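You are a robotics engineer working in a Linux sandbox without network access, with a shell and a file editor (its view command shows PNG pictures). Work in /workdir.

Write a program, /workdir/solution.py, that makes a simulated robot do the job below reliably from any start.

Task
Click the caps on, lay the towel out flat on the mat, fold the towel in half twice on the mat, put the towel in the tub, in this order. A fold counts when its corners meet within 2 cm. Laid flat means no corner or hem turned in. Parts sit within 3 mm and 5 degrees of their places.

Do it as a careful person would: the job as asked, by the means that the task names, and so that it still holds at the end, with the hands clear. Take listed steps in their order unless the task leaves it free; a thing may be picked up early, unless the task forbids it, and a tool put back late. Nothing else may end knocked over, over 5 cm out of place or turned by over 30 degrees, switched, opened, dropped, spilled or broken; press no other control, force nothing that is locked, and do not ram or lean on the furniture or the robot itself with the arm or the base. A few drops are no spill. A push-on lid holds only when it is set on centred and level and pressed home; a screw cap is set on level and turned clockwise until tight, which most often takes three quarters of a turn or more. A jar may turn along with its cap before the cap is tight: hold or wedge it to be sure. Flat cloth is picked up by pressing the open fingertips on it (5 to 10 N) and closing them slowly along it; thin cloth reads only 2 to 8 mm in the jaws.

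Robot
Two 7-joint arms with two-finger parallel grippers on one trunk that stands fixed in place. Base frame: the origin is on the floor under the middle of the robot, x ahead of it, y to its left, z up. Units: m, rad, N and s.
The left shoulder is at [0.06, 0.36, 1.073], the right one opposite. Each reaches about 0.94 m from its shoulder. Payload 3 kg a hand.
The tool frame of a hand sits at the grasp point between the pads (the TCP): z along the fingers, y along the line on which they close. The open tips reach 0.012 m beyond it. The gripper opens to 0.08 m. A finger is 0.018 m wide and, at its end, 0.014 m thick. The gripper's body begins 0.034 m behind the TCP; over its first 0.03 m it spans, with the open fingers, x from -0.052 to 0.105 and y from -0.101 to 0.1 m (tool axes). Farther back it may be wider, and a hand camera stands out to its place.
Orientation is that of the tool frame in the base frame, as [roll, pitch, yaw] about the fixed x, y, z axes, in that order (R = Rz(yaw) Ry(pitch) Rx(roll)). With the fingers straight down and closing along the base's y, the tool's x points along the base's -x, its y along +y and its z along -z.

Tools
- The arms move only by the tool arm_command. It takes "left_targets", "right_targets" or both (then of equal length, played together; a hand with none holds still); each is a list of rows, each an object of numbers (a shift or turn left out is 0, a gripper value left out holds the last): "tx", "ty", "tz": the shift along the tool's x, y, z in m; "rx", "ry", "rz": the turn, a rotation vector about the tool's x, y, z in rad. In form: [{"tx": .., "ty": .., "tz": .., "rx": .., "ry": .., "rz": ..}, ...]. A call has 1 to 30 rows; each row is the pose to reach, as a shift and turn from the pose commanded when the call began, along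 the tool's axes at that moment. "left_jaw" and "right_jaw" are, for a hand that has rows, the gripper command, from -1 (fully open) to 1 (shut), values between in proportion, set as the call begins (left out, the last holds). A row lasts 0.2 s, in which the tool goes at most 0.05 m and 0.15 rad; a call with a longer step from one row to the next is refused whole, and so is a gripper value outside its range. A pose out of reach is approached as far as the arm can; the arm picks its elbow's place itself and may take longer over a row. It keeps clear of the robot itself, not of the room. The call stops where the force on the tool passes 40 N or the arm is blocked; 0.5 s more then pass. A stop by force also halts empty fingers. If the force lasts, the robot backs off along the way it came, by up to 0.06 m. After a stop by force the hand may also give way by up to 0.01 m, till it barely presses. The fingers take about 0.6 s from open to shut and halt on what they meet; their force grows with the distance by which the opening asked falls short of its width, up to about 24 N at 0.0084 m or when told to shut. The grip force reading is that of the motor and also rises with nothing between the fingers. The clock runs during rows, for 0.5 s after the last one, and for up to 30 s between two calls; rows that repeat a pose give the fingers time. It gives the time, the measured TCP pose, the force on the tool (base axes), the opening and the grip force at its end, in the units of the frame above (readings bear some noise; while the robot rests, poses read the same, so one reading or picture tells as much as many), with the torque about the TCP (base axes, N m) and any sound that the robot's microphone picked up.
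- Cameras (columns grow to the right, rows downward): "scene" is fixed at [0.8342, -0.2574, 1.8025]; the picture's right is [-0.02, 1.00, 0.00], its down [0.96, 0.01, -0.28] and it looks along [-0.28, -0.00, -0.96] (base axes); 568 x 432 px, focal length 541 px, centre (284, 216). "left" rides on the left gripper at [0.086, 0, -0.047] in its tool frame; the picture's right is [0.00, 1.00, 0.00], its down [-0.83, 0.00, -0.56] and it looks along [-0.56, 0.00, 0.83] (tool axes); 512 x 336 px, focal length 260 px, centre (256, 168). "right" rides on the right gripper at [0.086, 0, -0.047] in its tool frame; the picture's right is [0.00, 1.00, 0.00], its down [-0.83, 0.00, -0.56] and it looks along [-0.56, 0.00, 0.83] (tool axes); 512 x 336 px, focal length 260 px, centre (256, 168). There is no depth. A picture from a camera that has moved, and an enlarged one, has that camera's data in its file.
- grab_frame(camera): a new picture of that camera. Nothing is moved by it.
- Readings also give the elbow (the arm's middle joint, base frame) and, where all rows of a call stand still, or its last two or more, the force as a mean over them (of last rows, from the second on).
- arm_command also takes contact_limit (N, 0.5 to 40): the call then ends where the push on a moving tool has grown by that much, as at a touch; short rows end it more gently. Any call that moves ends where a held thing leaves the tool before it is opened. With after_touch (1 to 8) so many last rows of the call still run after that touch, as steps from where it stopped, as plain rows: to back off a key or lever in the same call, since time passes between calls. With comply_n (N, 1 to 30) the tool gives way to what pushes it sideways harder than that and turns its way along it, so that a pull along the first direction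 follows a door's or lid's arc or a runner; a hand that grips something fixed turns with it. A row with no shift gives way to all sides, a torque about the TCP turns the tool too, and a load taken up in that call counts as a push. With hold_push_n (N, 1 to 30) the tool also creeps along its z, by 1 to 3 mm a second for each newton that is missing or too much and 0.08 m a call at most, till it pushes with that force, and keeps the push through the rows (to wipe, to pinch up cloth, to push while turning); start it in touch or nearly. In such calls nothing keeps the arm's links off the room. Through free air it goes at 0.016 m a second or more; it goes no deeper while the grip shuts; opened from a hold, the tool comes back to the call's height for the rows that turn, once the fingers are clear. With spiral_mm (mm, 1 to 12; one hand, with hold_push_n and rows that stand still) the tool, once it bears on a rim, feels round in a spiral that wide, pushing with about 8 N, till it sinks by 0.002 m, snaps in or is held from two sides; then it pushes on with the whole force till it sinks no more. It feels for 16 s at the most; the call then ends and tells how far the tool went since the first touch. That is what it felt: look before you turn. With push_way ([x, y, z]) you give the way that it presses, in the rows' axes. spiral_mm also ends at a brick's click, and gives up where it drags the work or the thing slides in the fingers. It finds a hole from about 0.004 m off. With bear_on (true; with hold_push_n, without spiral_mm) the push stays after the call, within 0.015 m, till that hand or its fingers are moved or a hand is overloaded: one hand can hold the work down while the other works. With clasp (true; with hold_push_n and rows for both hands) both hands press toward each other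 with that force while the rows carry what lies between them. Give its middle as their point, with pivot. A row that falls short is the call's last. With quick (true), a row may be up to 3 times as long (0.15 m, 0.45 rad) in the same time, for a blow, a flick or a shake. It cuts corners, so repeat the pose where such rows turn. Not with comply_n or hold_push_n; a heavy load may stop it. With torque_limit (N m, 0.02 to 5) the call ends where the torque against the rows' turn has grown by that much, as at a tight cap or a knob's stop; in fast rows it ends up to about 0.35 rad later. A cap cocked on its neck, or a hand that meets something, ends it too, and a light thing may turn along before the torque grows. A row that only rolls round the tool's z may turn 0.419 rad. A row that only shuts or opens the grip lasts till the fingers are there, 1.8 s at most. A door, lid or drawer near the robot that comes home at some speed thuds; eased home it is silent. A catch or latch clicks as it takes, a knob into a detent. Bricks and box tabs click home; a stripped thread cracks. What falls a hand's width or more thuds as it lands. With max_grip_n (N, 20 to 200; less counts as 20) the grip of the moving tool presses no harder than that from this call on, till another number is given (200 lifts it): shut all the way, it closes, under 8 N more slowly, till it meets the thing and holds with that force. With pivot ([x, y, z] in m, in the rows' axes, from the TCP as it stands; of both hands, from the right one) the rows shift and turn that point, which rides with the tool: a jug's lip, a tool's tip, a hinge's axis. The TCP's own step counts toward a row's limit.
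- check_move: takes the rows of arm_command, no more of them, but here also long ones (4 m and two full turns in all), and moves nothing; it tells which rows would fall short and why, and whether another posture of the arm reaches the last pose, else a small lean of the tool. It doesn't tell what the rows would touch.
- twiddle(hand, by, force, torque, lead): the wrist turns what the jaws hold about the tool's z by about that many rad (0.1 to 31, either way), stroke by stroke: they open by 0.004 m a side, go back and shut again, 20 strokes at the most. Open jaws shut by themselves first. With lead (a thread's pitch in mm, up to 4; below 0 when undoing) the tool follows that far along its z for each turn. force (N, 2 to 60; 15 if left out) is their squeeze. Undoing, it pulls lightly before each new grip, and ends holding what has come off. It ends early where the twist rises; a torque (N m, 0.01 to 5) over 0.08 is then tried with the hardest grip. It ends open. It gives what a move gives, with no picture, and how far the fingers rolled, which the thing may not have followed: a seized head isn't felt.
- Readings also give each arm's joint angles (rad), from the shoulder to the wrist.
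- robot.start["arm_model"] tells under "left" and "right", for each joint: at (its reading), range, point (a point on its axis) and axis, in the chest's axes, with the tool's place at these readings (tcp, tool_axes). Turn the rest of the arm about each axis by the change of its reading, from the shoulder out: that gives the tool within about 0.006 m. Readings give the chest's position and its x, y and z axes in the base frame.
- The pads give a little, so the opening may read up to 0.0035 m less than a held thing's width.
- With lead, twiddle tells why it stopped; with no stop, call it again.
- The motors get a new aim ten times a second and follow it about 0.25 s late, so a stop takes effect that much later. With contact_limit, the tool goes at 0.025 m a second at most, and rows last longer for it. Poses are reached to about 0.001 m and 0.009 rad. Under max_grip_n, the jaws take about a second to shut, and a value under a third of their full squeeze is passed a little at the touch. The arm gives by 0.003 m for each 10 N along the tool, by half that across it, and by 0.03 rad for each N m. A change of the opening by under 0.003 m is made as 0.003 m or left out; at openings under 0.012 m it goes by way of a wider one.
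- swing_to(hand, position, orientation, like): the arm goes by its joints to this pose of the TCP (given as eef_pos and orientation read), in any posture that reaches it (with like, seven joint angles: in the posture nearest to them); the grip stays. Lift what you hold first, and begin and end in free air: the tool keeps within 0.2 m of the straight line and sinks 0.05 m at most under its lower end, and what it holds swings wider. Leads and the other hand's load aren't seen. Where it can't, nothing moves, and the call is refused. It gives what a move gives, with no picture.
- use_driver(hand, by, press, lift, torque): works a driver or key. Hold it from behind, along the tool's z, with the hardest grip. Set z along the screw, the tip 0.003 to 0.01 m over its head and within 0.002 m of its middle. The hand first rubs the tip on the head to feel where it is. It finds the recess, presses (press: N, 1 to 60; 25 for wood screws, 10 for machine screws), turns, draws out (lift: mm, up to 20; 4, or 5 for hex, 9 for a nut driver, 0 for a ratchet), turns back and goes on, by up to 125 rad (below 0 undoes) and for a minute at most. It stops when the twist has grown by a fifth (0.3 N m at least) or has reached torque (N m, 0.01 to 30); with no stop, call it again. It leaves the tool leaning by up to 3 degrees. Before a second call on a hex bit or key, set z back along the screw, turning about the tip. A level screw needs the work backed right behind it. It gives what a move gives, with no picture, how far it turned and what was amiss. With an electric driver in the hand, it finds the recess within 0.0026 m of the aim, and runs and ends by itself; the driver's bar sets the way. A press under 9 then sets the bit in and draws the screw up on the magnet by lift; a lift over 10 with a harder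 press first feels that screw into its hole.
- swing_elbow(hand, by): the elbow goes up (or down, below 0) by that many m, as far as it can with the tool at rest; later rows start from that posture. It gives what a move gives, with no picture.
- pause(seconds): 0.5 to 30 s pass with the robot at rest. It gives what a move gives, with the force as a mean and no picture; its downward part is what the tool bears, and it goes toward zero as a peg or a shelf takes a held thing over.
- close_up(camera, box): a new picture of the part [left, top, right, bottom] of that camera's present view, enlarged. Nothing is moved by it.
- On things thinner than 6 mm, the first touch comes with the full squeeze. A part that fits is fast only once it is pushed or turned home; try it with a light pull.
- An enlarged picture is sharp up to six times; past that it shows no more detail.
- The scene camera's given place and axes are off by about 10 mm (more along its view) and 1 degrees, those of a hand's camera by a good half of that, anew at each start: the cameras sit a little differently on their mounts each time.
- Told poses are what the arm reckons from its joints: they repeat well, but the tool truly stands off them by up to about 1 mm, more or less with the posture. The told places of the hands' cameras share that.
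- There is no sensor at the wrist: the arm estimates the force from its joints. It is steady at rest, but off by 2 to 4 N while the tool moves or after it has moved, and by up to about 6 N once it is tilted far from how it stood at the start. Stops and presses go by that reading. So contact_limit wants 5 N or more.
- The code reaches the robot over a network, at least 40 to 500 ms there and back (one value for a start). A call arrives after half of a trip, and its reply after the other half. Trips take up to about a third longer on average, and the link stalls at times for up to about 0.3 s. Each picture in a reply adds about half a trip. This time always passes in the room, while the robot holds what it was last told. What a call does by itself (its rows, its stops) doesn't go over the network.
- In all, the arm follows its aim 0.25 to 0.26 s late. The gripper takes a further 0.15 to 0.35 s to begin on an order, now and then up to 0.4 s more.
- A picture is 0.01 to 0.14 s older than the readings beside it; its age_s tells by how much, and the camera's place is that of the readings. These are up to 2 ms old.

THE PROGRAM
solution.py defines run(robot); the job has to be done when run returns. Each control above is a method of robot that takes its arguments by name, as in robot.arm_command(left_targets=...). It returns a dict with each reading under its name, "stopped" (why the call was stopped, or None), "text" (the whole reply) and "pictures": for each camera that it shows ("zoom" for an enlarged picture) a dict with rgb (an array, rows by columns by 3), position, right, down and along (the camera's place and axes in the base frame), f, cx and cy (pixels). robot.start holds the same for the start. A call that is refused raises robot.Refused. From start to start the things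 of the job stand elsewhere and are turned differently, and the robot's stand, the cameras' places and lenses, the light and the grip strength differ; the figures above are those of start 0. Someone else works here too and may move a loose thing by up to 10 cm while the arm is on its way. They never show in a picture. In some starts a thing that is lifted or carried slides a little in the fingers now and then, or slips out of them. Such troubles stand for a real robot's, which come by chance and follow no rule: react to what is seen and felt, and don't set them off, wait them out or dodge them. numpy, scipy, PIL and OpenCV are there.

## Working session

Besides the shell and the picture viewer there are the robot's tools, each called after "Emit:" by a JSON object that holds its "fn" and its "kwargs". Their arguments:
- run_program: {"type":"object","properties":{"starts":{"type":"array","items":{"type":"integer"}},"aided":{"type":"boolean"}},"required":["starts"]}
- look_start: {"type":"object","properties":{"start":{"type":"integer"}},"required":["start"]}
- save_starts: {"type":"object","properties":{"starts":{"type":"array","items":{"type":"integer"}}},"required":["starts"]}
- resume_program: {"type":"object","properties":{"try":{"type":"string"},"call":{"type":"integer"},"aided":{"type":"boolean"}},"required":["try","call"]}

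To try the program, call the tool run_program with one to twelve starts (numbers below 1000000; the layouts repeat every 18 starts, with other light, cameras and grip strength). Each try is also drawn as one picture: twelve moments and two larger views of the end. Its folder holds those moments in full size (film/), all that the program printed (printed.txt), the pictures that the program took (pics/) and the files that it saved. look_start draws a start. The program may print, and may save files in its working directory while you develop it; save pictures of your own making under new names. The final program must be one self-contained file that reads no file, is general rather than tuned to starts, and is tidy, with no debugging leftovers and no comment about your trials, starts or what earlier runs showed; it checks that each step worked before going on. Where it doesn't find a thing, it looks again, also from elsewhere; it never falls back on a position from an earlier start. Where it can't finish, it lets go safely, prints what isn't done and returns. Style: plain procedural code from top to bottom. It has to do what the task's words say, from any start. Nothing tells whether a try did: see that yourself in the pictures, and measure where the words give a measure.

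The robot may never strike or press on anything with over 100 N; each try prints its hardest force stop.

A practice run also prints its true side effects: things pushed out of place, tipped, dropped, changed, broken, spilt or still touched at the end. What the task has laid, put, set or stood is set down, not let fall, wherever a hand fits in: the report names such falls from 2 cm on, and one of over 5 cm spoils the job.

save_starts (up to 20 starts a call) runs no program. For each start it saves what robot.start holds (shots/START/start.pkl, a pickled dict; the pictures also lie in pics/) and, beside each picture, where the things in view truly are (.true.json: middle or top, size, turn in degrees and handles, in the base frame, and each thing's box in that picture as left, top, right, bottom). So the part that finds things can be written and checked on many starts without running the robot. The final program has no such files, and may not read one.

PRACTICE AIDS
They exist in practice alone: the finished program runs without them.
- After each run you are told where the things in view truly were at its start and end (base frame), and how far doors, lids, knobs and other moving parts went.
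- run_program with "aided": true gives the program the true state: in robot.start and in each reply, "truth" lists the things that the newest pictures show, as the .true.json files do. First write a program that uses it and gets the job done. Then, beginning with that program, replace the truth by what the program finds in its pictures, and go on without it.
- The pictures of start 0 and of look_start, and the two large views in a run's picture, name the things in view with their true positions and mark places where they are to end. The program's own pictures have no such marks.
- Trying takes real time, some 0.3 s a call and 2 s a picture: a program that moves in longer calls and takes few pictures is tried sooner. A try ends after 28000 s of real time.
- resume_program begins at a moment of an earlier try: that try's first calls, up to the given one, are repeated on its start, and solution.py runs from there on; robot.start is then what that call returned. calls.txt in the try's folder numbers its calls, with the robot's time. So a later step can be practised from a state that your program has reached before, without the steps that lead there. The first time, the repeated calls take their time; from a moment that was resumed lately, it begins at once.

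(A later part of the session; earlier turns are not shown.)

View /workdir/pics/m0.png

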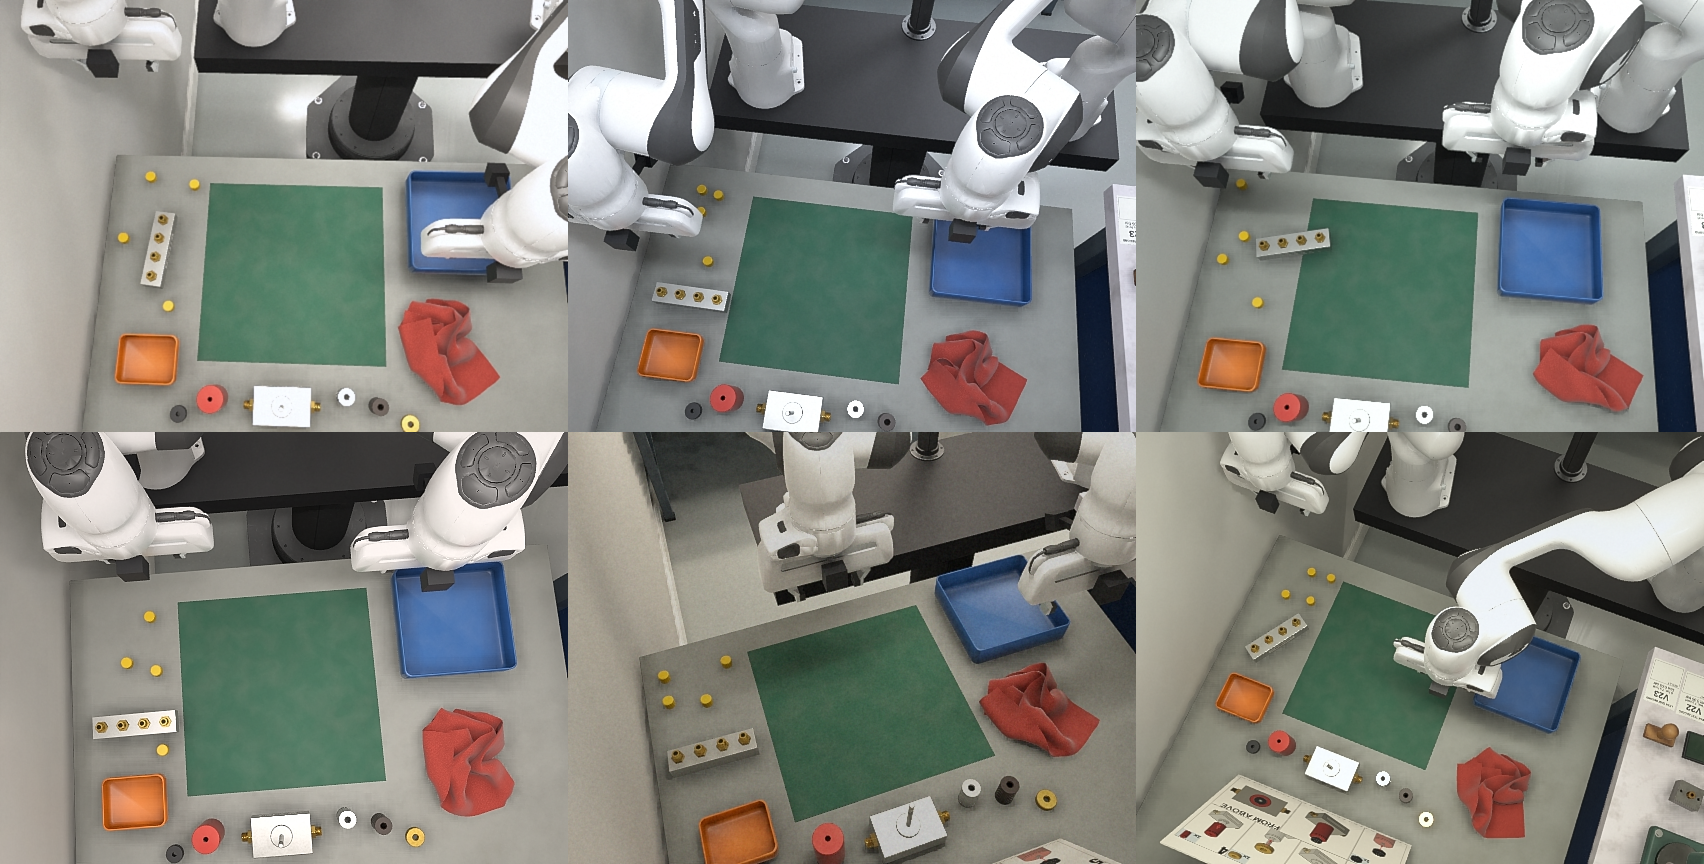

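View /workdir/pics/m1.png

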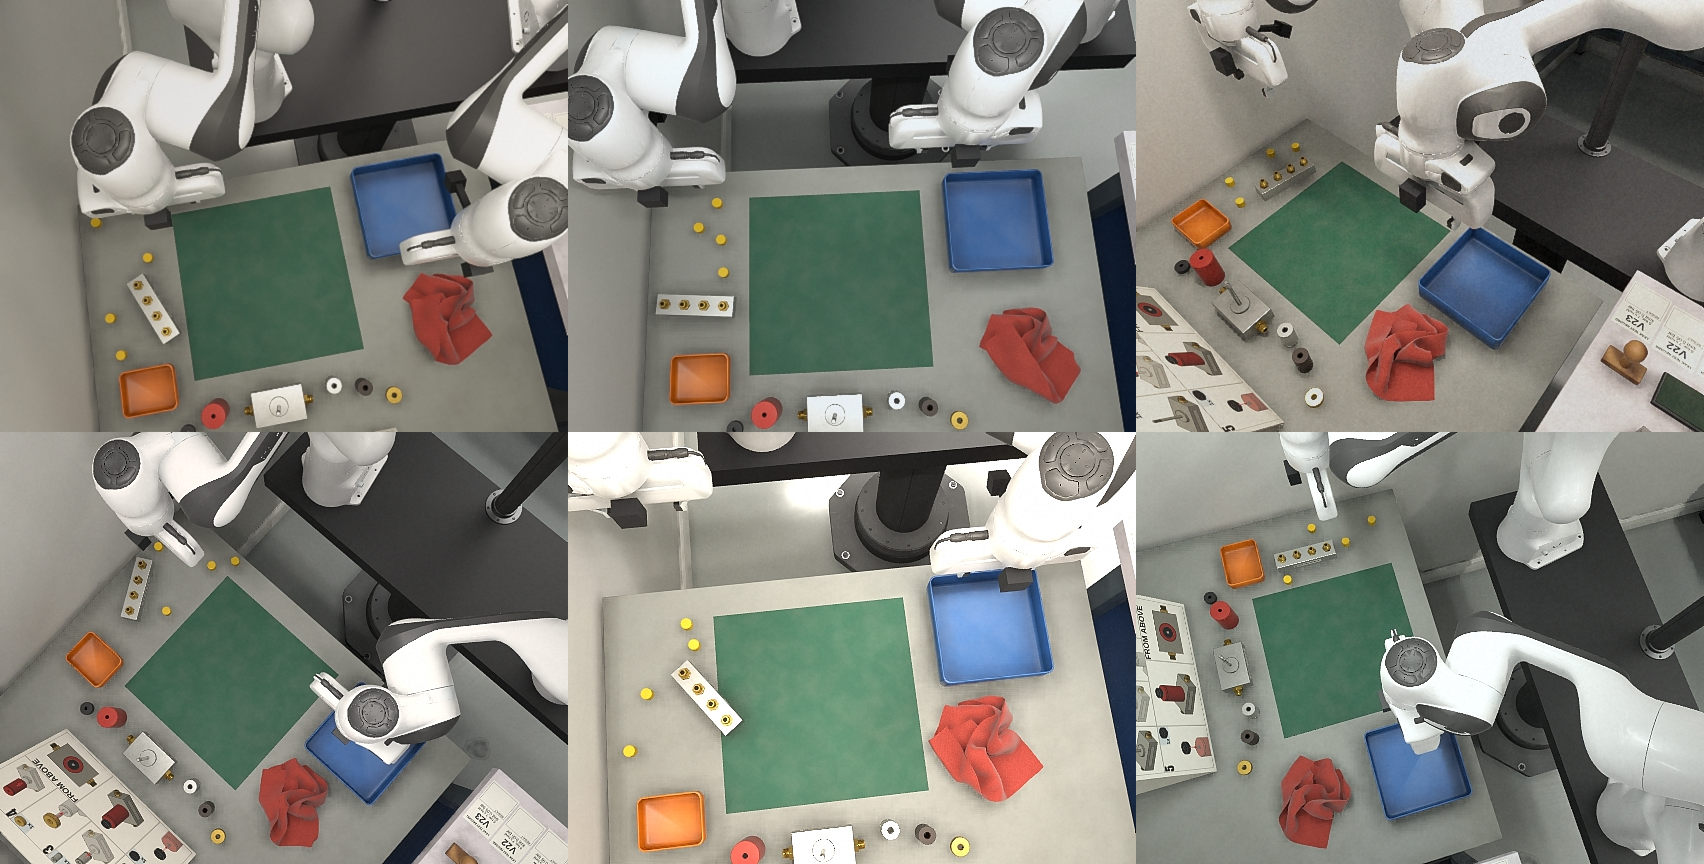

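View /workdir/pics/m2.png

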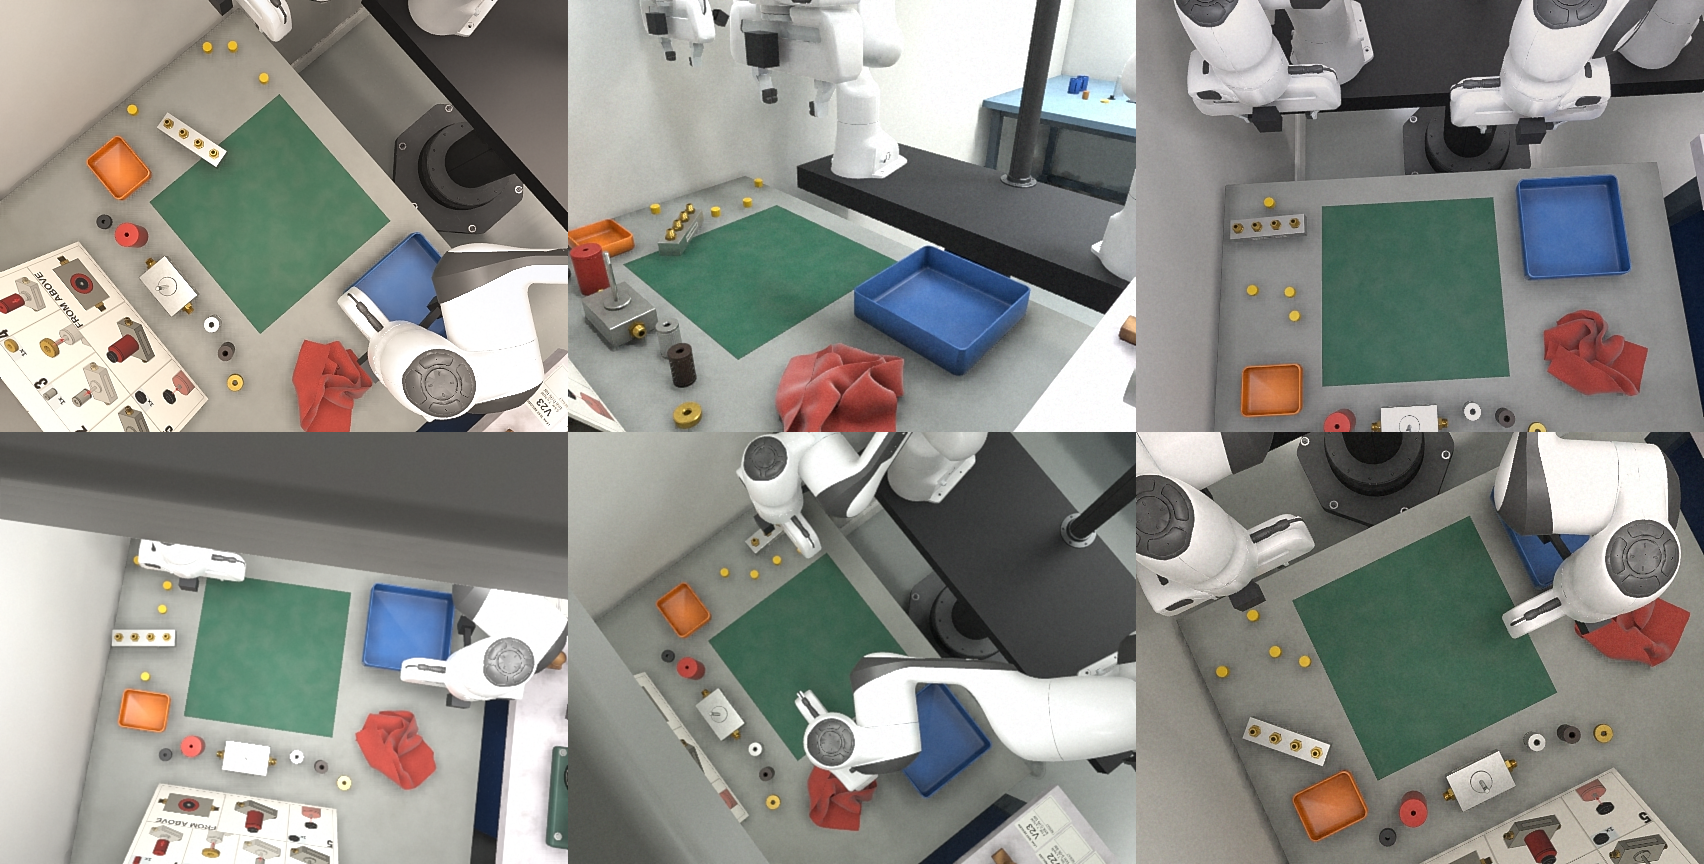

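```bash
cd /workdir; python3 -c "
import pickle, json, numpy as np
for s in range(18):
    d=pickle.load(open(f'shots/{s}/start.pkl','rb'))
    T={}
    for c in ['scene','left','right']:
        for t in json.load(open(f'shots/{s}/pics/000_{c}.true.json'))['things']:
            T[(t['name'],str(t.get('centre',t.get('top'))))]=t
    print('=== ',s,'L',d['left_eef_pos'],d['left_orientation'],'R',d['right_eef_pos'],d['right_orientation'], d['chest position'])
    p=d['pictures']['scene']; print('  cam',p['position'],p['along'],p['f'],p['rgb'].shape, d['pictures']['left']['f'], d['pictures']['right']['f'])
    print('  caps',[t['centre'] for t in T.values() if 'cap' in t['name']])
    for t in T.values():
        if t['name'] in('glue manifold','mat','tub','towel'):
            print('  ',{k:v for k,v in t.items() if k not in('box','tilt','corners')})
    print('  other',sorted(set(t['name'] for t in T.values())-{'glue manifold','mat','tub','towel','yellow port cap'}))
"
```

```text
===  0 L [0.663, 0.0166, 1.0476] [-3.141, 0.0, 3.141] R [0.3969, -0.5232, 1.0928] [3.141, 0.0, 3.141] [0.0, -0.0001, 1.0729]
  cam [ 0.8342 -0.2574  1.8025] [-0.2824 -0.0043 -0.9593] 540.6 (432, 568, 3) 259.8 259.8
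  caps [[0.719, -0.497, 0.749], [0.585, -0.6, 0.749], [0.468, -0.465, 0.749], [0.453, -0.558, 0.749]]
   {'name': 'glue manifold', 'centre': [0.608, -0.524, 0.763], 'size': [0.15, 0.04, 0.047], 'yaw': 174.0, 'foot_top_z': [0.74, 0.787]}
   {'name': 'towel', 'centre': [0.77, 0.027, 0.756], 'top_z': 0.79, 'own_corners': [[0.745, 0.028, 0.741], [0.714, -0.04, 0.756], [0.729, 0.003, 0.777], [0.832, 0.138, 0.741]], 'lies_open': 0.28}
   {'name': 'mat', 'top': [0.64, -0.255, 0.741], 'size': [0.36, 0.36], 'yaw': -90.0}
   {'name': 'tub', 'centre': [0.54, 0.07, 0.765], 'size': [0.2, 0.2, 0.05], 'yaw': -90.0, 'foot_top_z': [0.74, 0.79]}
  other ['burnt screen', 'new screen', 'screen retainer']
===  1 L [0.4811, 0.0617, 1.0433] [3.142, 0.0, -3.141] R [0.547, -0.4205, 1.0252] [3.142, 0.0, -3.142] [0.0001, -0.0, 1.0731]
  cam [ 0.7612 -0.0746  1.7611] [-0.3523 -0.0416 -0.935 ] 497.9 (432, 568, 3) 259.8 259.8
  caps [[0.523, -0.399, 0.749], [0.415, -0.439, 0.749], [0.362, -0.449, 0.749], [0.371, -0.409, 0.749]]
   {'name': 'glue manifold', 'centre': [0.603, -0.413, 0.763], 'size': [0.15, 0.04, 0.047], 'yaw': -91.0, 'foot_top_z': [0.74, 0.787]}
   {'name': 'towel', 'centre': [0.683, 0.158, 0.756], 'top_z': 0.795, 'own_corners': [[0.659, 0.152, 0.741], [0.666, 0.093, 0.78], [0.669, 0.089, 0.774], [0.68, 0.276, 0.741]], 'lies_open': 0.28}
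   {'name': 'mat', 'top': [0.54, -0.155, 0.741], 'size': [0.36, 0.36], 'yaw': -90.0}
   {'name': 'tub', 'top': [0.44, 0.17, 0.744], 'size': [0.192, 0.192], 'yaw': -90.0}
   {'name': 'tub', 'centre': [0.44, 0.17, 0.765], 'size': [0.2, 0.2, 0.05], 'yaw': -90.0, 'foot_top_z': [0.74, 0.79]}
  other ['black thumb nut', 'burnt screen', 'filter bell', 'new screen', 'rubber stamp', 'scrap tray', 'test record slip']
===  2 L [0.4093, 0.0343, 1.0934] [-3.142, 0.0, -3.141] R [0.4536, -0.3791, 1.064] [-3.142, 0.0, -3.141] [-0.0001, -0.0, 1.073]
  cam [ 0.7814 -0.0683  1.7734] [-0.3621 -0.0342 -0.9315] 513.0 (432, 568, 3) 259.8 259.8
  caps [[0.345, -0.493, 0.749], [0.463, -0.461, 0.749], [0.516, -0.494, 0.749], [0.598, -0.404, 0.749]]
   {'name': 'glue manifold', 'centre': [0.472, -0.353, 0.764], 'size': [0.15, 0.04, 0.047], 'yaw': -76.0, 'foot_top_z': [0.74, 0.789]}
   {'name': 'towel', 'centre': [0.661, 0.234, 0.758], 'top_z': 0.798, 'own_corners': [[0.644, 0.229, 0.741], [0.655, 0.162, 0.757], [0.633, 0.174, 0.763], [0.666, 0.358, 0.741]], 'lies_open': 0.26}
   {'name': 'mat', 'top': [0.54, -0.155, 0.741], 'size': [0.36, 0.36], 'yaw': -90.0}
   {'name': 'tub', 'top': [0.44, 0.17, 0.744], 'size': [0.192, 0.192], 'yaw': -90.0}
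   {'name': 'tub', 'centre': [0.44, 0.17, 0.765], 'size': [0.2, 0.2, 0.05], 'yaw': -90.0, 'foot_top_z': [0.74, 0.79]}
  other ['filter bell', 'scrap tray']
===  3 L [0.4069, 0.0539, 1.0479] [3.141, -0.002, -3.14] R [0.3629, -0.3223, 1.0452] [3.142, 0.0, 3.142] [-0.0002, -0.0, 1.0729]
  cam [ 0.6272 -0.1405  1.8047] [-0.1585  0.0121 -0.9873] 571.9 (432, 568, 3) 259.8 259.8
  caps [[0.634, -0.374, 0.749], [0.489, -0.379, 0.749], [0.386, -0.386, 0.749], [0.47, -0.432, 0.749]]
   {'name': 'glue manifold', 'centre': [0.585, -0.419, 0.763], 'size': [0.15, 0.04, 0.047], 'yaw': -89.0, 'foot_top_z': [0.74, 0.787]}
   {'name': 'towel', 'centre': [0.68, 0.172, 0.756], 'top_z': 0.787, 'own_corners': [[0.658, 0.177, 0.741], [0.61, 0.128, 0.755], [0.646, 0.152, 0.773], [0.749, 0.232, 0.741]], 'lies_open': 0.28}
   {'name': 'mat', 'top': [0.54, -0.155, 0.741], 'size': [0.36, 0.36], 'yaw': -90.0}
   {'name': 'tub', 'top': [0.44, 0.17, 0.744], 'size': [0.192, 0.192], 'yaw': -90.0}
   {'name': 'tub', 'centre': [0.44, 0.17, 0.765], 'size': [0.2, 0.2, 0.05], 'yaw': -90.0, 'foot_top_z': [0.74, 0.79]}
  other []
===  4 L [0.5888, -0.1108, 1.0277] [3.141, 0.0, 3.142] R [0.4171, -0.4353, 0.9926] [3.141, 0.0, -3.142] [-0.0001, -0.0, 1.0731]
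  cam [ 0.9967 -0.5728  1.6367] [-0.5554  0.1897 -0.8097] 570.3 (432, 568, 3) 259.8 259.8
  caps [[0.326, -0.628, 0.749], [0.4, -0.68, 0.749], [0.38, -0.747, 0.749], [0.321, -0.747, 0.749]]
   {'name': 'glue manifold', 'centre': [0.511, -0.686, 0.763], 'size': [0.15, 0.04, 0.047], 'yaw': -92.0, 'foot_top_z': [0.74, 0.787]}
   {'name': 'towel', 'centre': [0.605, -0.123, 0.755], 'top_z': 0.793, 'own_corners': [[0.588, -0.118, 0.741], [0.568, -0.193, 0.743], [0.555, -0.166, 0.759], [0.669, -0.017, 0.741]], 'lies_open': 0.28}
   {'name': 'mat', 'top': [0.49, -0.405, 0.741], 'size': [0.36, 0.36], 'yaw': -90.0}
   {'name': 'tub', 'top': [0.39, -0.08, 0.744], 'size': [0.192, 0.192], 'yaw': -90.0}
   {'name': 'tub', 'centre': [0.39, -0.08, 0.765], 'size': [0.2, 0.2, 0.05], 'yaw': -90.0, 'foot_top_z': [0.74, 0.79]}
  other ['burnt screen', 'filter bell', 'glue filter base', 'new screen', 'scrap tray', 'screen retainer']
===  5 L [0.5664, -0.0993, 1.0107] [-3.142, 0.0, -3.142] R [0.355, -0.5309, 1.0522] [3.14, 0.0, 3.141] [0.0001, -0.0, 1.073]
  cam [ 0.8487 -0.0643  2.1176] [-0.2851 -0.1164 -0.9514] 593.5 (432, 568, 3) 259.8 259.8
  caps [[0.441, -0.486, 0.749], [0.448, -0.55, 0.749], [0.367, -0.464, 0.749], [0.37, -0.515, 0.749]]
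   {'name': 'glue manifold', 'centre': [0.558, -0.52, 0.763], 'size': [0.15, 0.04, 0.047], 'yaw': 146.0, 'foot_top_z': [0.74, 0.787]}
   {'name': 'towel', 'centre': [0.698, 0.085, 0.755], 'top_z': 0.791, 'own_corners': [[0.678, 0.092, 0.741], [0.652, 0.017, 0.745], [0.658, 0.039, 0.749], [0.776, 0.183, 0.741]], 'lies_open': 0.29}
   {'name': 'mat', 'top': [0.54, -0.255, 0.741], 'size': [0.36, 0.36], 'yaw': -90.0}
   {'name': 'tub', 'top': [0.44, 0.07, 0.744], 'size': [0.192, 0.192], 'yaw': -90.0}
   {'name': 'tub', 'centre': [0.44, 0.07, 0.765], 'size': [0.2, 0.2, 0.05], 'yaw': -90.0, 'foot_top_z': [0.74, 0.79]}
  other ['burnt screen', 'filter bell', 'glue filter base', 'new screen', 'screen retainer']
===  6 L [0.5196, -0.0859, 1.0316] [3.142, 0.0, 3.14] R [0.369, -0.5332, 1.0616] [3.138, 0.002, 3.14] [-0.0, 0.0001, 1.0729]
  cam [ 0.5912 -0.376   1.8418] [-0.1998  0.0338 -0.9792] 511.1 (432, 568, 3) 259.8 259.8
  caps [[0.399, -0.646, 0.749], [0.591, -0.726, 0.749], [0.301, -0.748, 0.749], [0.512, -0.74, 0.749]]
   {'name': 'glue manifold', 'centre': [0.509, -0.645, 0.763], 'size': [0.15, 0.04, 0.047], 'yaw': -156.0, 'foot_top_z': [0.74, 0.787]}
   {'name': 'towel', 'centre': [0.624, -0.042, 0.755], 'top_z': 0.792, 'own_corners': [[0.601, -0.036, 0.741], [0.562, -0.103, 0.748], [0.595, -0.05, 0.765], [0.691, 0.048, 0.741]], 'lies_open': 0.28}
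   {'name': 'mat', 'top': [0.49, -0.405, 0.741], 'size': [0.36, 0.36], 'yaw': -90.0}
   {'name': 'tub', 'top': [0.39, -0.08, 0.744], 'size': [0.192, 0.192], 'yaw': -90.0}
   {'name': 'tub', 'centre': [0.39, -0.08, 0.765], 'size': [0.2, 0.2, 0.05], 'yaw': -90.0, 'foot_top_z': [0.74, 0.79]}
  other ['burnt screen', 'new screen', 'screen retainer', 'test record slip']
===  7 L [0.4851, -0.0181, 1.0698] [3.141, 0.0, 3.141] R [0.5055, -0.4652, 1.0058] [-3.141, 0.0, 3.142] [-0.0, -0.0001, 1.073]
  cam [ 0.7721 -0.1818  1.81  ] [-0.247   0.0078 -0.969 ] 528.8 (432, 568, 3) 259.8 259.8
  caps [[0.472, -0.45, 0.749], [0.55, -0.441, 0.749], [0.617, -0.435, 0.749], [0.523, -0.486, 0.749]]
   {'name': 'glue manifold', 'centre': [0.682, -0.487, 0.763], 'size': [0.15, 0.04, 0.047], 'yaw': -94.0, 'foot_top_z': [0.74, 0.787]}
   {'name': 'towel', 'centre': [0.793, 0.158, 0.756], 'top_z': 0.792, 'own_corners': [[0.77, 0.152, 0.741], [0.761, 0.08, 0.744], [0.744, 0.13, 0.766], [0.835, 0.248, 0.741]], 'lies_open': 0.26}
   {'name': 'mat', 'top': [0.64, -0.205, 0.741], 'size': [0.36, 0.36], 'yaw': -90.0}
   {'name': 'tub', 'top': [0.54, 0.12, 0.744], 'size': [0.192, 0.192], 'yaw': -90.0}
   {'name': 'tub', 'centre': [0.54, 0.12, 0.765], 'size': [0.2, 0.2, 0.05], 'yaw': -90.0, 'foot_top_z': [0.74, 0.79]}
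  other ['scrap tray', 'test record slip']
===  8 L [0.4822, -0.0543, 1.0422] [3.142, 0.0, -3.142] R [0.4766, -0.4938, 1.0743] [3.141, -0.002, -3.14] [-0.0, 0.0001, 1.0729]
  cam [0.8461 0.2266 1.6054] [-0.4874 -0.4019 -0.7752] 465.6 (432, 568, 3) 259.8 259.8
  caps [[0.357, -0.612, 0.749], [0.571, -0.567, 0.749], [0.414, -0.646, 0.749], [0.546, -0.642, 0.749]]
   {'name': 'glue manifold', 'centre': [0.451, -0.539, 0.763], 'size': [0.15, 0.04, 0.047], 'yaw': -9.0, 'foot_top_z': [0.74, 0.787]}
   {'name': 'towel', 'centre': [0.588, -0.02, 0.755], 'top_z': 0.788, 'own_corners': [[0.57, -0.016, 0.741], [0.535, -0.076, 0.755], [0.553, -0.078, 0.753], [0.633, 0.084, 0.741]], 'lies_open': 0.28}
   {'name': 'mat', 'top': [0.49, -0.305, 0.741], 'size': [0.36, 0.36], 'yaw': -90.0}
   {'name': 'tub', 'top': [0.39, 0.02, 0.744], 'size': [0.192, 0.192], 'yaw': -90.0}
   {'name': 'tub', 'centre': [0.39, 0.02, 0.765], 'size': [0.2, 0.2, 0.05], 'yaw': -90.0, 'foot_top_z': [0.74, 0.79]}
  other ['burnt screen', 'filter bell', 'new screen', 'rubber stamp', 'scrap tray', 'screen retainer', 'test record slip']
===  9 L [0.4817, 0.0533, 1.0233] [3.141, -0.002, -3.14] R [0.4704, -0.4323, 1.0959] [-3.142, 0.0, -3.141] [0.0001, 0.0, 1.0729]
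  cam [ 0.578  -0.0032  2.1574] [-0.0986 -0.089  -0.9911] 593.5 (432, 568, 3) 259.8 259.8
  caps [[0.47, -0.557, 0.749], [0.372, -0.393, 0.749], [0.572, -0.432, 0.749], [0.418, -0.428, 0.749]]
   {'name': 'glue manifold', 'centre': [0.58, -0.519, 0.763], 'size': [0.15, 0.04, 0.047], 'yaw': -151.0, 'foot_top_z': [0.74, 0.787]}
   {'name': 'towel', 'centre': [0.69, 0.085, 0.755], 'top_z': 0.792, 'own_corners': [[0.668, 0.085, 0.741], [0.657, 0.012, 0.749], [0.654, 0.031, 0.752], [0.738, 0.179, 0.741]], 'lies_open': 0.27}
   {'name': 'mat', 'top': [0.59, -0.205, 0.741], 'size': [0.36, 0.36], 'yaw': -90.0}
   {'name': 'tub', 'top': [0.49, 0.12, 0.744], 'size': [0.192, 0.192], 'yaw': -90.0}
   {'name': 'tub', 'centre': [0.49, 0.12, 0.765], 'size': [0.2, 0.2, 0.05], 'yaw': -90.0, 'foot_top_z': [0.74, 0.79]}
  other ['rubber stamp', 'test record slip']
===  10 L [0.5131, -0.0308, 1.0355] [-3.142, 0.0, 3.142] R [0.3887, -0.5049, 1.0673] [3.141, 0.0, 3.14] [0.0, 0.0, 1.0731]
  cam [ 0.7567 -0.278   1.814 ] [-0.208   0.0236 -0.9779] 585.5 (432, 568, 3) 259.8 259.8
  caps [[0.693, -0.644, 0.749], [0.513, -0.521, 0.749], [0.472, -0.533, 0.749], [0.595, -0.611, 0.749]]
   {'name': 'glue manifold', 'centre': [0.615, -0.501, 0.764], 'size': [0.15, 0.04, 0.047], 'yaw': -143.0, 'foot_top_z': [0.74, 0.789]}
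   {'name': 'towel', 'centre': [0.743, -0.022, 0.755], 'top_z': 0.792, 'own_corners': [[0.722, -0.019, 0.741], [0.71, -0.094, 0.744], [0.711, -0.079, 0.749], [0.802, 0.087, 0.741]], 'lies_open': 0.29}
   {'name': 'mat', 'top': [0.64, -0.305, 0.741], 'size': [0.36, 0.36], 'yaw': -90.0}
   {'name': 'tub', 'top': [0.54, 0.02, 0.744], 'size': [0.192, 0.192], 'yaw': -90.0}
   {'name': 'tub', 'centre': [0.54, 0.02, 0.765], 'size': [0.2, 0.2, 0.05], 'yaw': -90.0, 'foot_top_z': [0.74, 0.79]}
  other ['test record slip']
===  11 L [0.4842, 0.0283, 1.0772] [3.142, 0.0, -3.141] R [0.5366, -0.4277, 1.0925] [-3.142, 0.0, 3.141] [-0.0001, 0.0001, 1.073]
  cam [0.5478 0.2106 2.1044] [-0.0756 -0.2557 -0.9638] 580.3 (432, 568, 3) 259.8 259.8
  caps [[0.508, -0.468, 0.749], [0.428, -0.509, 0.749], [0.672, -0.406, 0.749], [0.582, -0.528, 0.749]]
   {'name': 'glue manifold', 'centre': [0.615, -0.455, 0.763], 'size': [0.15, 0.04, 0.047], 'yaw': 180.0, 'foot_top_z': [0.74, 0.787]}
   {'name': 'towel', 'centre': [0.732, 0.121, 0.756], 'top_z': 0.794, 'own_corners': [[0.71, 0.115, 0.741], [0.7, 0.067, 0.757], [0.713, 0.048, 0.754], [0.735, 0.238, 0.741]], 'lies_open': 0.28}
   {'name': 'mat', 'top': [0.59, -0.205, 0.741], 'size': [0.36, 0.36], 'yaw': -90.0}
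   {'name': 'tub', 'top': [0.49, 0.12, 0.744], 'size': [0.192, 0.192], 'yaw': -90.0}
   {'name': 'tub', 'centre': [0.49, 0.12, 0.765], 'size': [0.2, 0.2, 0.05], 'yaw': -90.0, 'foot_top_z': [0.74, 0.79]}
  other ['filter bell', 'scrap tray', 'test record slip']
===  12 L [0.6504, 0.0362, 1.0084] [3.141, 0.0, -3.142] R [0.466, -0.5182, 1.0189] [3.142, 0.0, -3.141] [-0.0, -0.0, 1.0733]
  cam [ 0.7    -0.1734  1.8204] [-0.0639 -0.0754 -0.9951] 516.8 (432, 568, 3) 259.8 259.8
  caps [[0.513, -0.61, 0.749], [0.471, -0.577, 0.749], [0.721, -0.607, 0.749], [0.465, -0.48, 0.749]]
   {'name': 'glue manifold', 'centre': [0.667, -0.472, 0.764], 'size': [0.15, 0.04, 0.047], 'yaw': 106.0, 'foot_top_z': [0.74, 0.788]}
   {'name': 'towel', 'centre': [0.771, 0.09, 0.756], 'top_z': 0.793, 'own_corners': [[0.751, 0.094, 0.741], [0.723, 0.029, 0.75], [0.724, 0.036, 0.754], [0.812, 0.195, 0.741]], 'lies_open': 0.26}
   {'name': 'mat', 'top': [0.64, -0.255, 0.741], 'size': [0.36, 0.36], 'yaw': -90.0}
   {'name': 'tub', 'top': [0.54, 0.07, 0.744], 'size': [0.192, 0.192], 'yaw': -90.0}
   {'name': 'tub', 'centre': [0.54, 0.07, 0.765], 'size': [0.2, 0.2, 0.05], 'yaw': -90.0, 'foot_top_z': [0.74, 0.79]}
  other ['burnt screen', 'new screen', 'scrap tray', 'screen retainer', 'test record slip']
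===  13 L [0.6041, 0.0291, 1.0849] [-3.141, 0.0, -3.142] R [0.4978, -0.4224, 1.0745] [-3.142, 0.0, 3.142] [-0.0001, -0.0, 1.0729]
  cam [1.0113 0.5073 1.2293] [-0.6624 -0.6035 -0.4438] 497.1 (432, 568, 3) 259.8 259.8
  caps [[0.32, -0.457, 0.749], [0.409, -0.379, 0.749], [0.572, -0.497, 0.749], [0.487, -0.389, 0.749]]
   {'name': 'glue manifold', 'centre': [0.59, -0.35, 0.764], 'size': [0.15, 0.04, 0.047], 'yaw': -138.0, 'foot_top_z': [0.74, 0.789]}
   {'name': 'towel', 'centre': [0.668, 0.179, 0.756], 'top_z': 0.793, 'own_corners': [[0.645, 0.176, 0.741], [0.628, 0.117, 0.767], [0.646, 0.11, 0.758], [0.714, 0.3, 0.741]], 'lies_open': 0.31}
   {'name': 'mat', 'top': [0.54, -0.155, 0.741], 'size': [0.36, 0.36], 'yaw': -90.0}
   {'name': 'tub', 'top': [0.44, 0.17, 0.744], 'size': [0.192, 0.192], 'yaw': -90.0}
   {'name': 'tub', 'centre': [0.44, 0.17, 0.765], 'size': [0.2, 0.2, 0.05], 'yaw': -90.0, 'foot_top_z': [0.74, 0.79]}
  other ['burnt screen', 'filter bell', 'glue filter base', 'new screen', 'scrap tray', 'screen retainer']
===  14 L [0.4091, -0.0313, 1.0971] [-3.141, 0.0, 3.14] R [0.3515, -0.3888, 1.0546] [-3.14, 0.0, 3.14] [0.0001, -0.0001, 1.0731]
  cam [ 0.7344 -0.1808  1.8004] [-0.2712  0.0165 -0.9624] 525.4 (432, 568, 3) 259.8 259.8
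  caps [[0.579, -0.521, 0.749], [0.635, -0.436, 0.749], [0.399, -0.492, 0.749], [0.587, -0.446, 0.749]]
   {'name': 'glue manifold', 'centre': [0.454, -0.49, 0.763], 'size': [0.15, 0.04, 0.047], 'yaw': 92.0, 'foot_top_z': [0.74, 0.787]}
   {'name': 'towel', 'centre': [0.733, 0.128, 0.758], 'top_z': 0.8, 'own_corners': [[0.714, 0.118, 0.741], [0.708, 0.055, 0.756], [0.716, 0.069, 0.768], [0.732, 0.246, 0.741]], 'lies_open': 0.26}
   {'name': 'mat', 'top': [0.59, -0.205, 0.741], 'size': [0.36, 0.36], 'yaw': -90.0}
   {'name': 'tub', 'top': [0.49, 0.12, 0.744], 'size': [0.192, 0.192], 'yaw': -90.0}
   {'name': 'tub', 'centre': [0.49, 0.12, 0.765], 'size': [0.2, 0.2, 0.05], 'yaw': -90.0, 'foot_top_z': [0.74, 0.79]}
  other []
===  15 L [0.5896, -0.0038, 1.0819] [3.142, 0.0, 3.142] R [0.4319, -0.514, 1.006] [3.142, 0.0, 3.142] [0.0001, -0.0001, 1.0731]
  cam [ 0.7412 -0.3071  2.1763] [-0.1539 -0.0234 -0.9878] 593.5 (432, 568, 3) 259.8 259.8
  caps [[0.64, -0.639, 0.749], [0.411, -0.626, 0.749], [0.359, -0.708, 0.749], [0.471, -0.627, 0.749]]
   {'name': 'glue manifold', 'centre': [0.549, -0.657, 0.763], 'size': [0.15, 0.04, 0.047], 'yaw': 98.0, 'foot_top_z': [0.74, 0.787]}
   {'name': 'towel', 'centre': [0.711, -0.031, 0.755], 'top_z': 0.791, 'own_corners': [[0.69, -0.037, 0.741], [0.692, -0.111, 0.743], [0.672, -0.082, 0.761], [0.751, 0.063, 0.741]], 'lies_open': 0.28}
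   {'name': 'mat', 'top': [0.54, -0.355, 0.741], 'size': [0.36, 0.36], 'yaw': -90.0}
   {'name': 'tub', 'top': [0.44, -0.03, 0.744], 'size': [0.192, 0.192], 'yaw': -90.0}
   {'name': 'tub', 'centre': [0.44, -0.03, 0.765], 'size': [0.2, 0.2, 0.05], 'yaw': -90.0, 'foot_top_z': [0.74, 0.79]}
  other ['burnt screen', 'filter bell', 'rubber stamp', 'scrap tray', 'screen retainer', 'stem guide block', 'test record slip']
===  16 L [0.6065, 0.0379, 1.0141] [3.141, 0.0, -3.14] R [0.4276, -0.3618, 1.0198] [-3.14, 0.002, -3.14] [-0.0002, -0.0001, 1.0731]
  cam [0.5755 0.0312 2.1537] [-0.0747 -0.0987 -0.9923] 593.5 (432, 568, 3) 259.8 259.8
  caps [[0.534, -0.395, 0.749], [0.469, -0.39, 0.749], [0.588, -0.443, 0.749], [0.405, -0.378, 0.749]]
   {'name': 'glue manifold', 'centre': [0.429, -0.456, 0.763], 'size': [0.15, 0.04, 0.047], 'yaw': -176.0, 'foot_top_z': [0.74, 0.787]}
   {'name': 'towel', 'centre': [0.669, 0.133, 0.755], 'top_z': 0.789, 'own_corners': [[0.649, 0.132, 0.741], [0.621, 0.073, 0.772], [0.629, 0.066, 0.761], [0.703, 0.238, 0.741]], 'lies_open': 0.28}
   {'name': 'mat', 'top': [0.54, -0.155, 0.741], 'size': [0.36, 0.36], 'yaw': -90.0}
   {'name': 'tub', 'top': [0.44, 0.17, 0.744], 'size': [0.192, 0.192], 'yaw': -90.0}
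   {'name': 'tub', 'centre': [0.44, 0.17, 0.765], 'size': [0.2, 0.2, 0.05], 'yaw': -90.0, 'foot_top_z': [0.74, 0.79]}
  other ['burnt screen', 'filter bell', 'glue filter base', 'new screen', 'rubber stamp', 'scrap tray', 'screen retainer']
===  17 L [0.6792, 0.0439, 0.9897] [3.142, 0.0, 3.141] R [0.4677, -0.3348, 1.0359] [-3.142, 0.0, 3.141] [-0.0001, 0.0, 1.0731]
  cam [ 0.6938 -0.1931  1.8147] [-0.0543  0.0273 -0.9981] 593.5 (432, 568, 3) 259.8 259.8
  caps [[0.533, -0.4, 0.749], [0.457, -0.408, 0.749], [0.572, -0.359, 0.749], [0.524, -0.499, 0.749]]
   {'name': 'glue manifold', 'centre': [0.686, -0.446, 0.763], 'size': [0.15, 0.04, 0.047], 'yaw': -135.0, 'foot_top_z': [0.74, 0.787]}
   {'name': 'towel', 'centre': [0.749, 0.189, 0.756], 'top_z': 0.794, 'own_corners': [[0.728, 0.186, 0.741], [0.739, 0.105, 0.758], [0.706, 0.155, 0.765], [0.796, 0.308, 0.741]], 'lies_open': 0.28}
   {'name': 'mat', 'top': [0.64, -0.155, 0.741], 'size': [0.36, 0.36], 'yaw': -90.0}
   {'name': 'tub', 'centre': [0.54, 0.17, 0.765], 'size': [0.2, 0.2, 0.05], 'yaw': -90.0, 'foot_top_z': [0.74, 0.79]}
  other ['burnt screen', 'filter bell', 'glue filter base', 'new screen', 'screen retainer']
```

Emit:
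{"fn": "look_start", "kwargs": {"start": 13}}

```text
t: 0.0
left_eef_pos: [0.6041, 0.0291, 1.0849]
left_orientation: [-3.141, 0.0, -3.142]
left_contact_force: [0.0, 0.0, 0.0]
left_torque: [0.0, 0.0, 0.0]
left_finger_gap: 0.0801
left_finger_force: 0.0
left_joint angles: [0.473, 0.262, 0.082, 1.688, -0.023, 1.192, 0.56]
left_elbow: [0.2011, 0.2797, 1.3573]
right_eef_pos: [0.4978, -0.4224, 1.0745]
right_orientation: [-3.142, 0.0, 3.142]
right_contact_force: [0.0, 0.0, 0.0]
right_torque: [0.0, 0.0, 0.0]
right_finger_gap: 0.0801
right_finger_force: 0.1
right_joint angles: [-0.124, -0.318, -0.016, 2.403, -0.005, 1.056, -0.136]
right_elbow: [0.0399, -0.3589, 1.3989]
chest position: [-0.0001, -0.0, 1.0729]
chest axes: [[1.0, 0.0, 0.0], [0.0, 1.0, 0.0], [0.0, 0.0, 1.0]]
pictures: runs/002_start13/pics/000_scene.png, runs/002_start13/pics/000_right.png, runs/002_start13/pics/000_left.png
```

```bash
cd /workdir; python3 -c "
from PIL import Image
for j,c in enumerate(['left','right']):
    im=Image.new('RGB',(512*3,336*3))
    for i,s in enumerate([0,1,3,4,6,8,12,13,17]):
        im.paste(Image.open(f'shots/{s}/pics/000_{c}.png'),(512*(i%3),336*(i//3)))
    im.save(f'pics/m{j}.png')
"
```

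```text
(no output)
```

View /workdir/pics/m0.png

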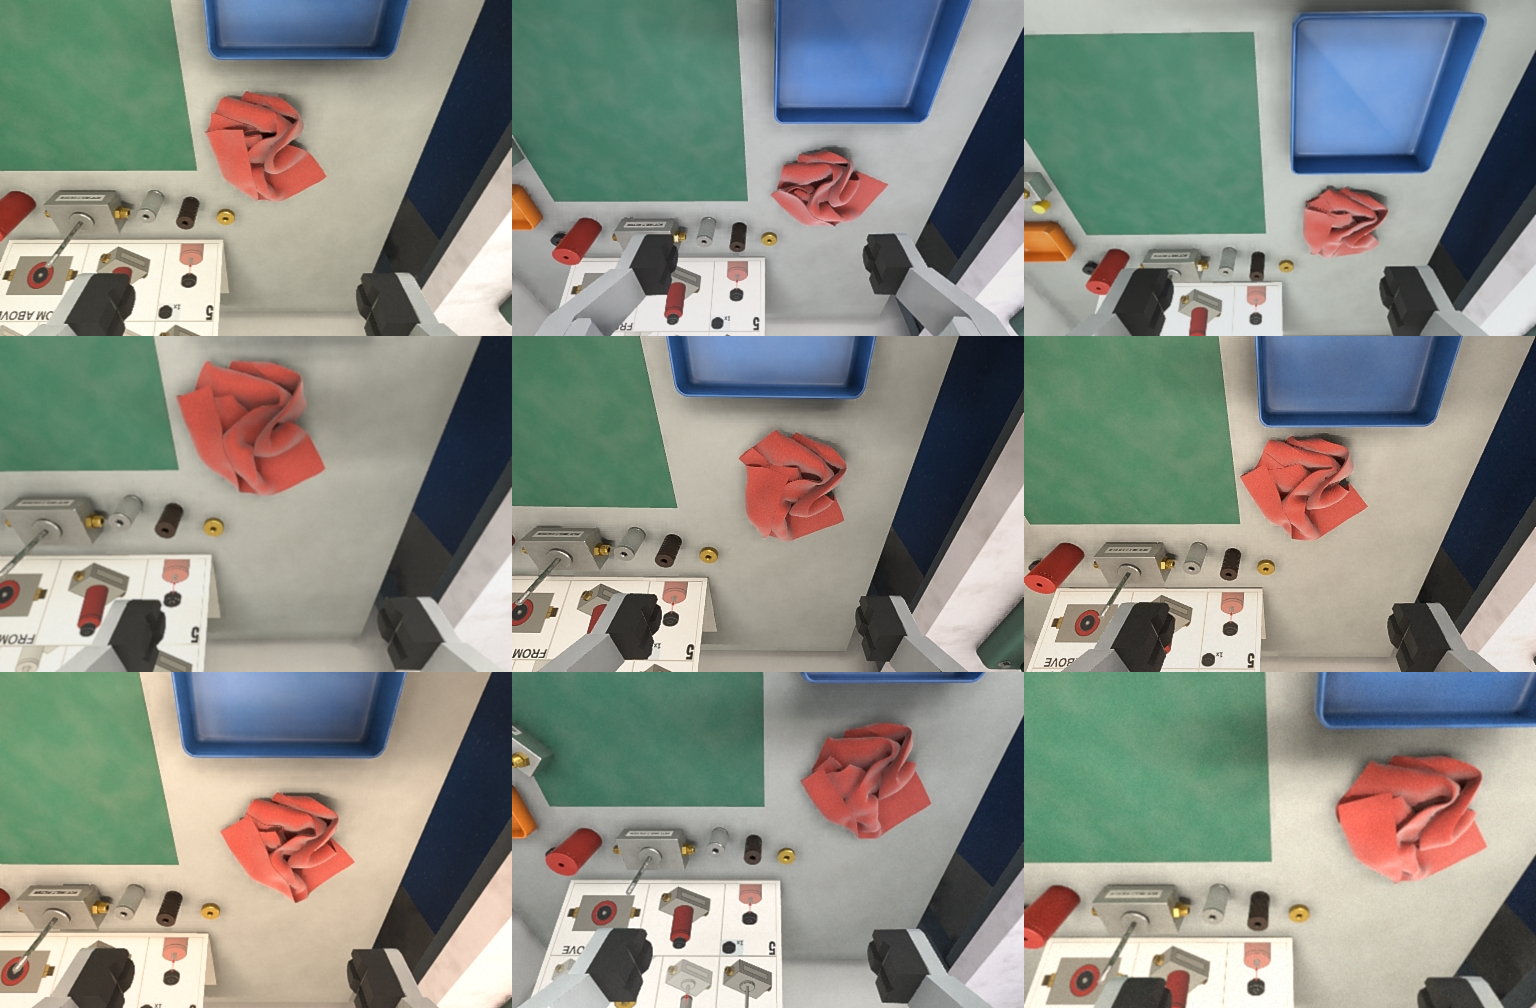

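View /workdir/pics/m1.png

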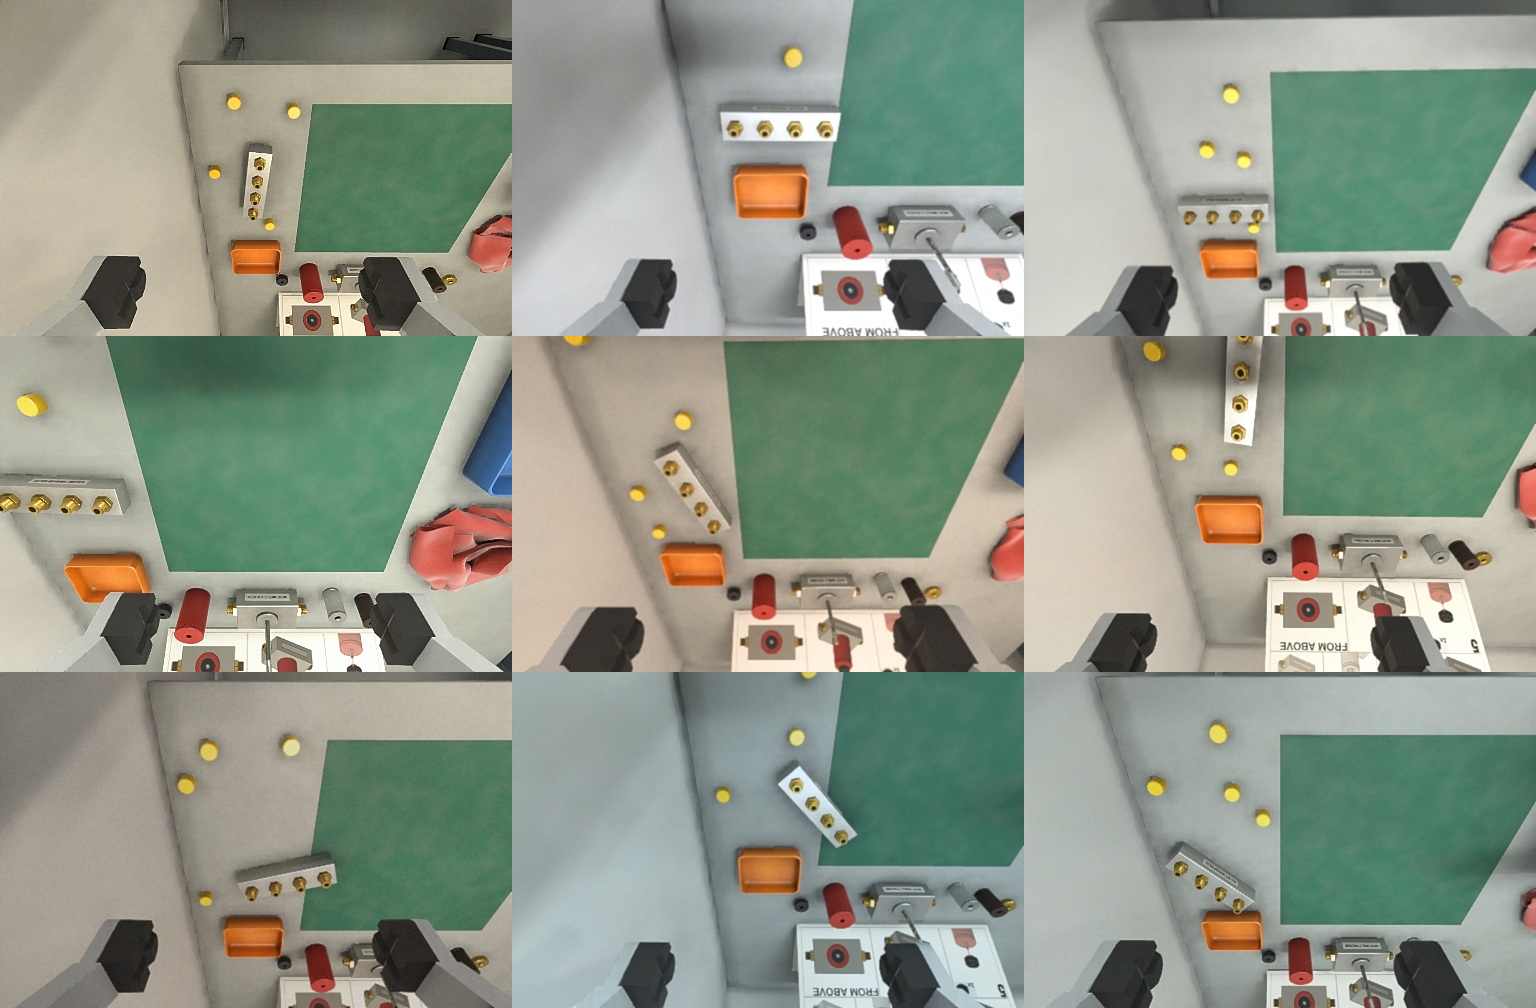

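View /workdir/runs/002_start13/pics/000_scene.png

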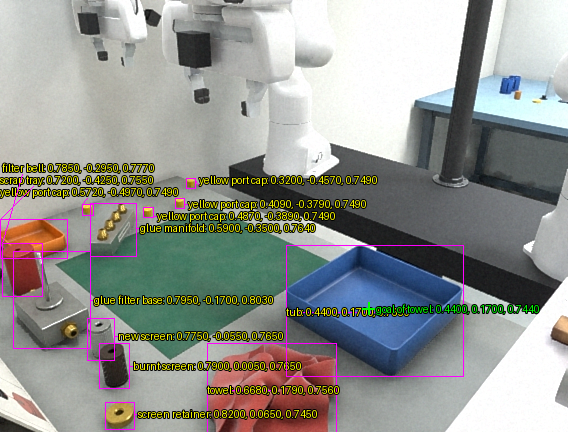

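```bash
mkdir -p /workdir/dev; cd /workdir; cat > dev/viz.py <<'E'
import pickle, json, numpy as np, cv2
from PIL import Image
def truth(s):
    T={}
    for c in ['scene','left','right']:
        for t in json.load(open(f'/workdir/shots/{s}/pics/000_{c}.true.json'))['things']:
            T[(t['name'],str(t.get('centre',t.get('top'))))]=t
    return list(T.values())
def start(s): return pickle.load(open(f'/workdir/shots/{s}/start.pkl','rb'))
def loadpic(path):
    p=json.load(open(path.replace('.png','.json')))
    p={k:(np.array(v) if isinstance(v,list) else v) for k,v in p.items()}
    p['rgb']=np.array(Image.open(path).convert('RGB')); return p
def proj(p,P):
    d=np.asarray(P,float)-p['position']
    z=d@p['along']
    return np.stack([p['cx']+p['f']*(d@p['right'])/z,p['cy']+p['f']*(d@p['down'])/z],-1)
def ortho(p,x0,x1,y0,y1,z,res):
    xs=np.arange(x0,x1,res); ys=np.arange(y0,y1,res)
    X,Y=np.meshgrid(xs,ys,indexing='ij')
    uv=proj(p,np.stack([X,Y,np.full_like(X,z)],-1)).astype(np.float32)-0.5
    return cv2.remap(p['rgb'],uv[...,0],uv[...,1],cv2.INTER_LINEAR)
E
python3 -c "
import sys; sys.path.insert(0,'dev')
from viz import *
ims=[]
for s in [0,5,8,9,15,12]:
    M=[t for t in truth(s) if t['name']=='mat'][0]['top']
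    im=ortho(start(s)['pictures']['scene'],M[0]-0.4,M[0]+0.6,M[1]-0.5,M[1]+0.8,0.74,0.002)
    for i in range(0,500,50): cv2.line(im,(0,i),(650,i),(255,255,0) if i!=200 else (255,0,255),1)
    for i in range(0,650,50): cv2.line(im,(i,0),(i,500),(255,255,0) if i!=250 else (255,0,255),1)
    ims.append(im)
Image.fromarray(np.vstack([np.hstack(ims[:3]),np.hstack(ims[3:])])).save('pics/m0.png')
"
```

```text
(no output)
```

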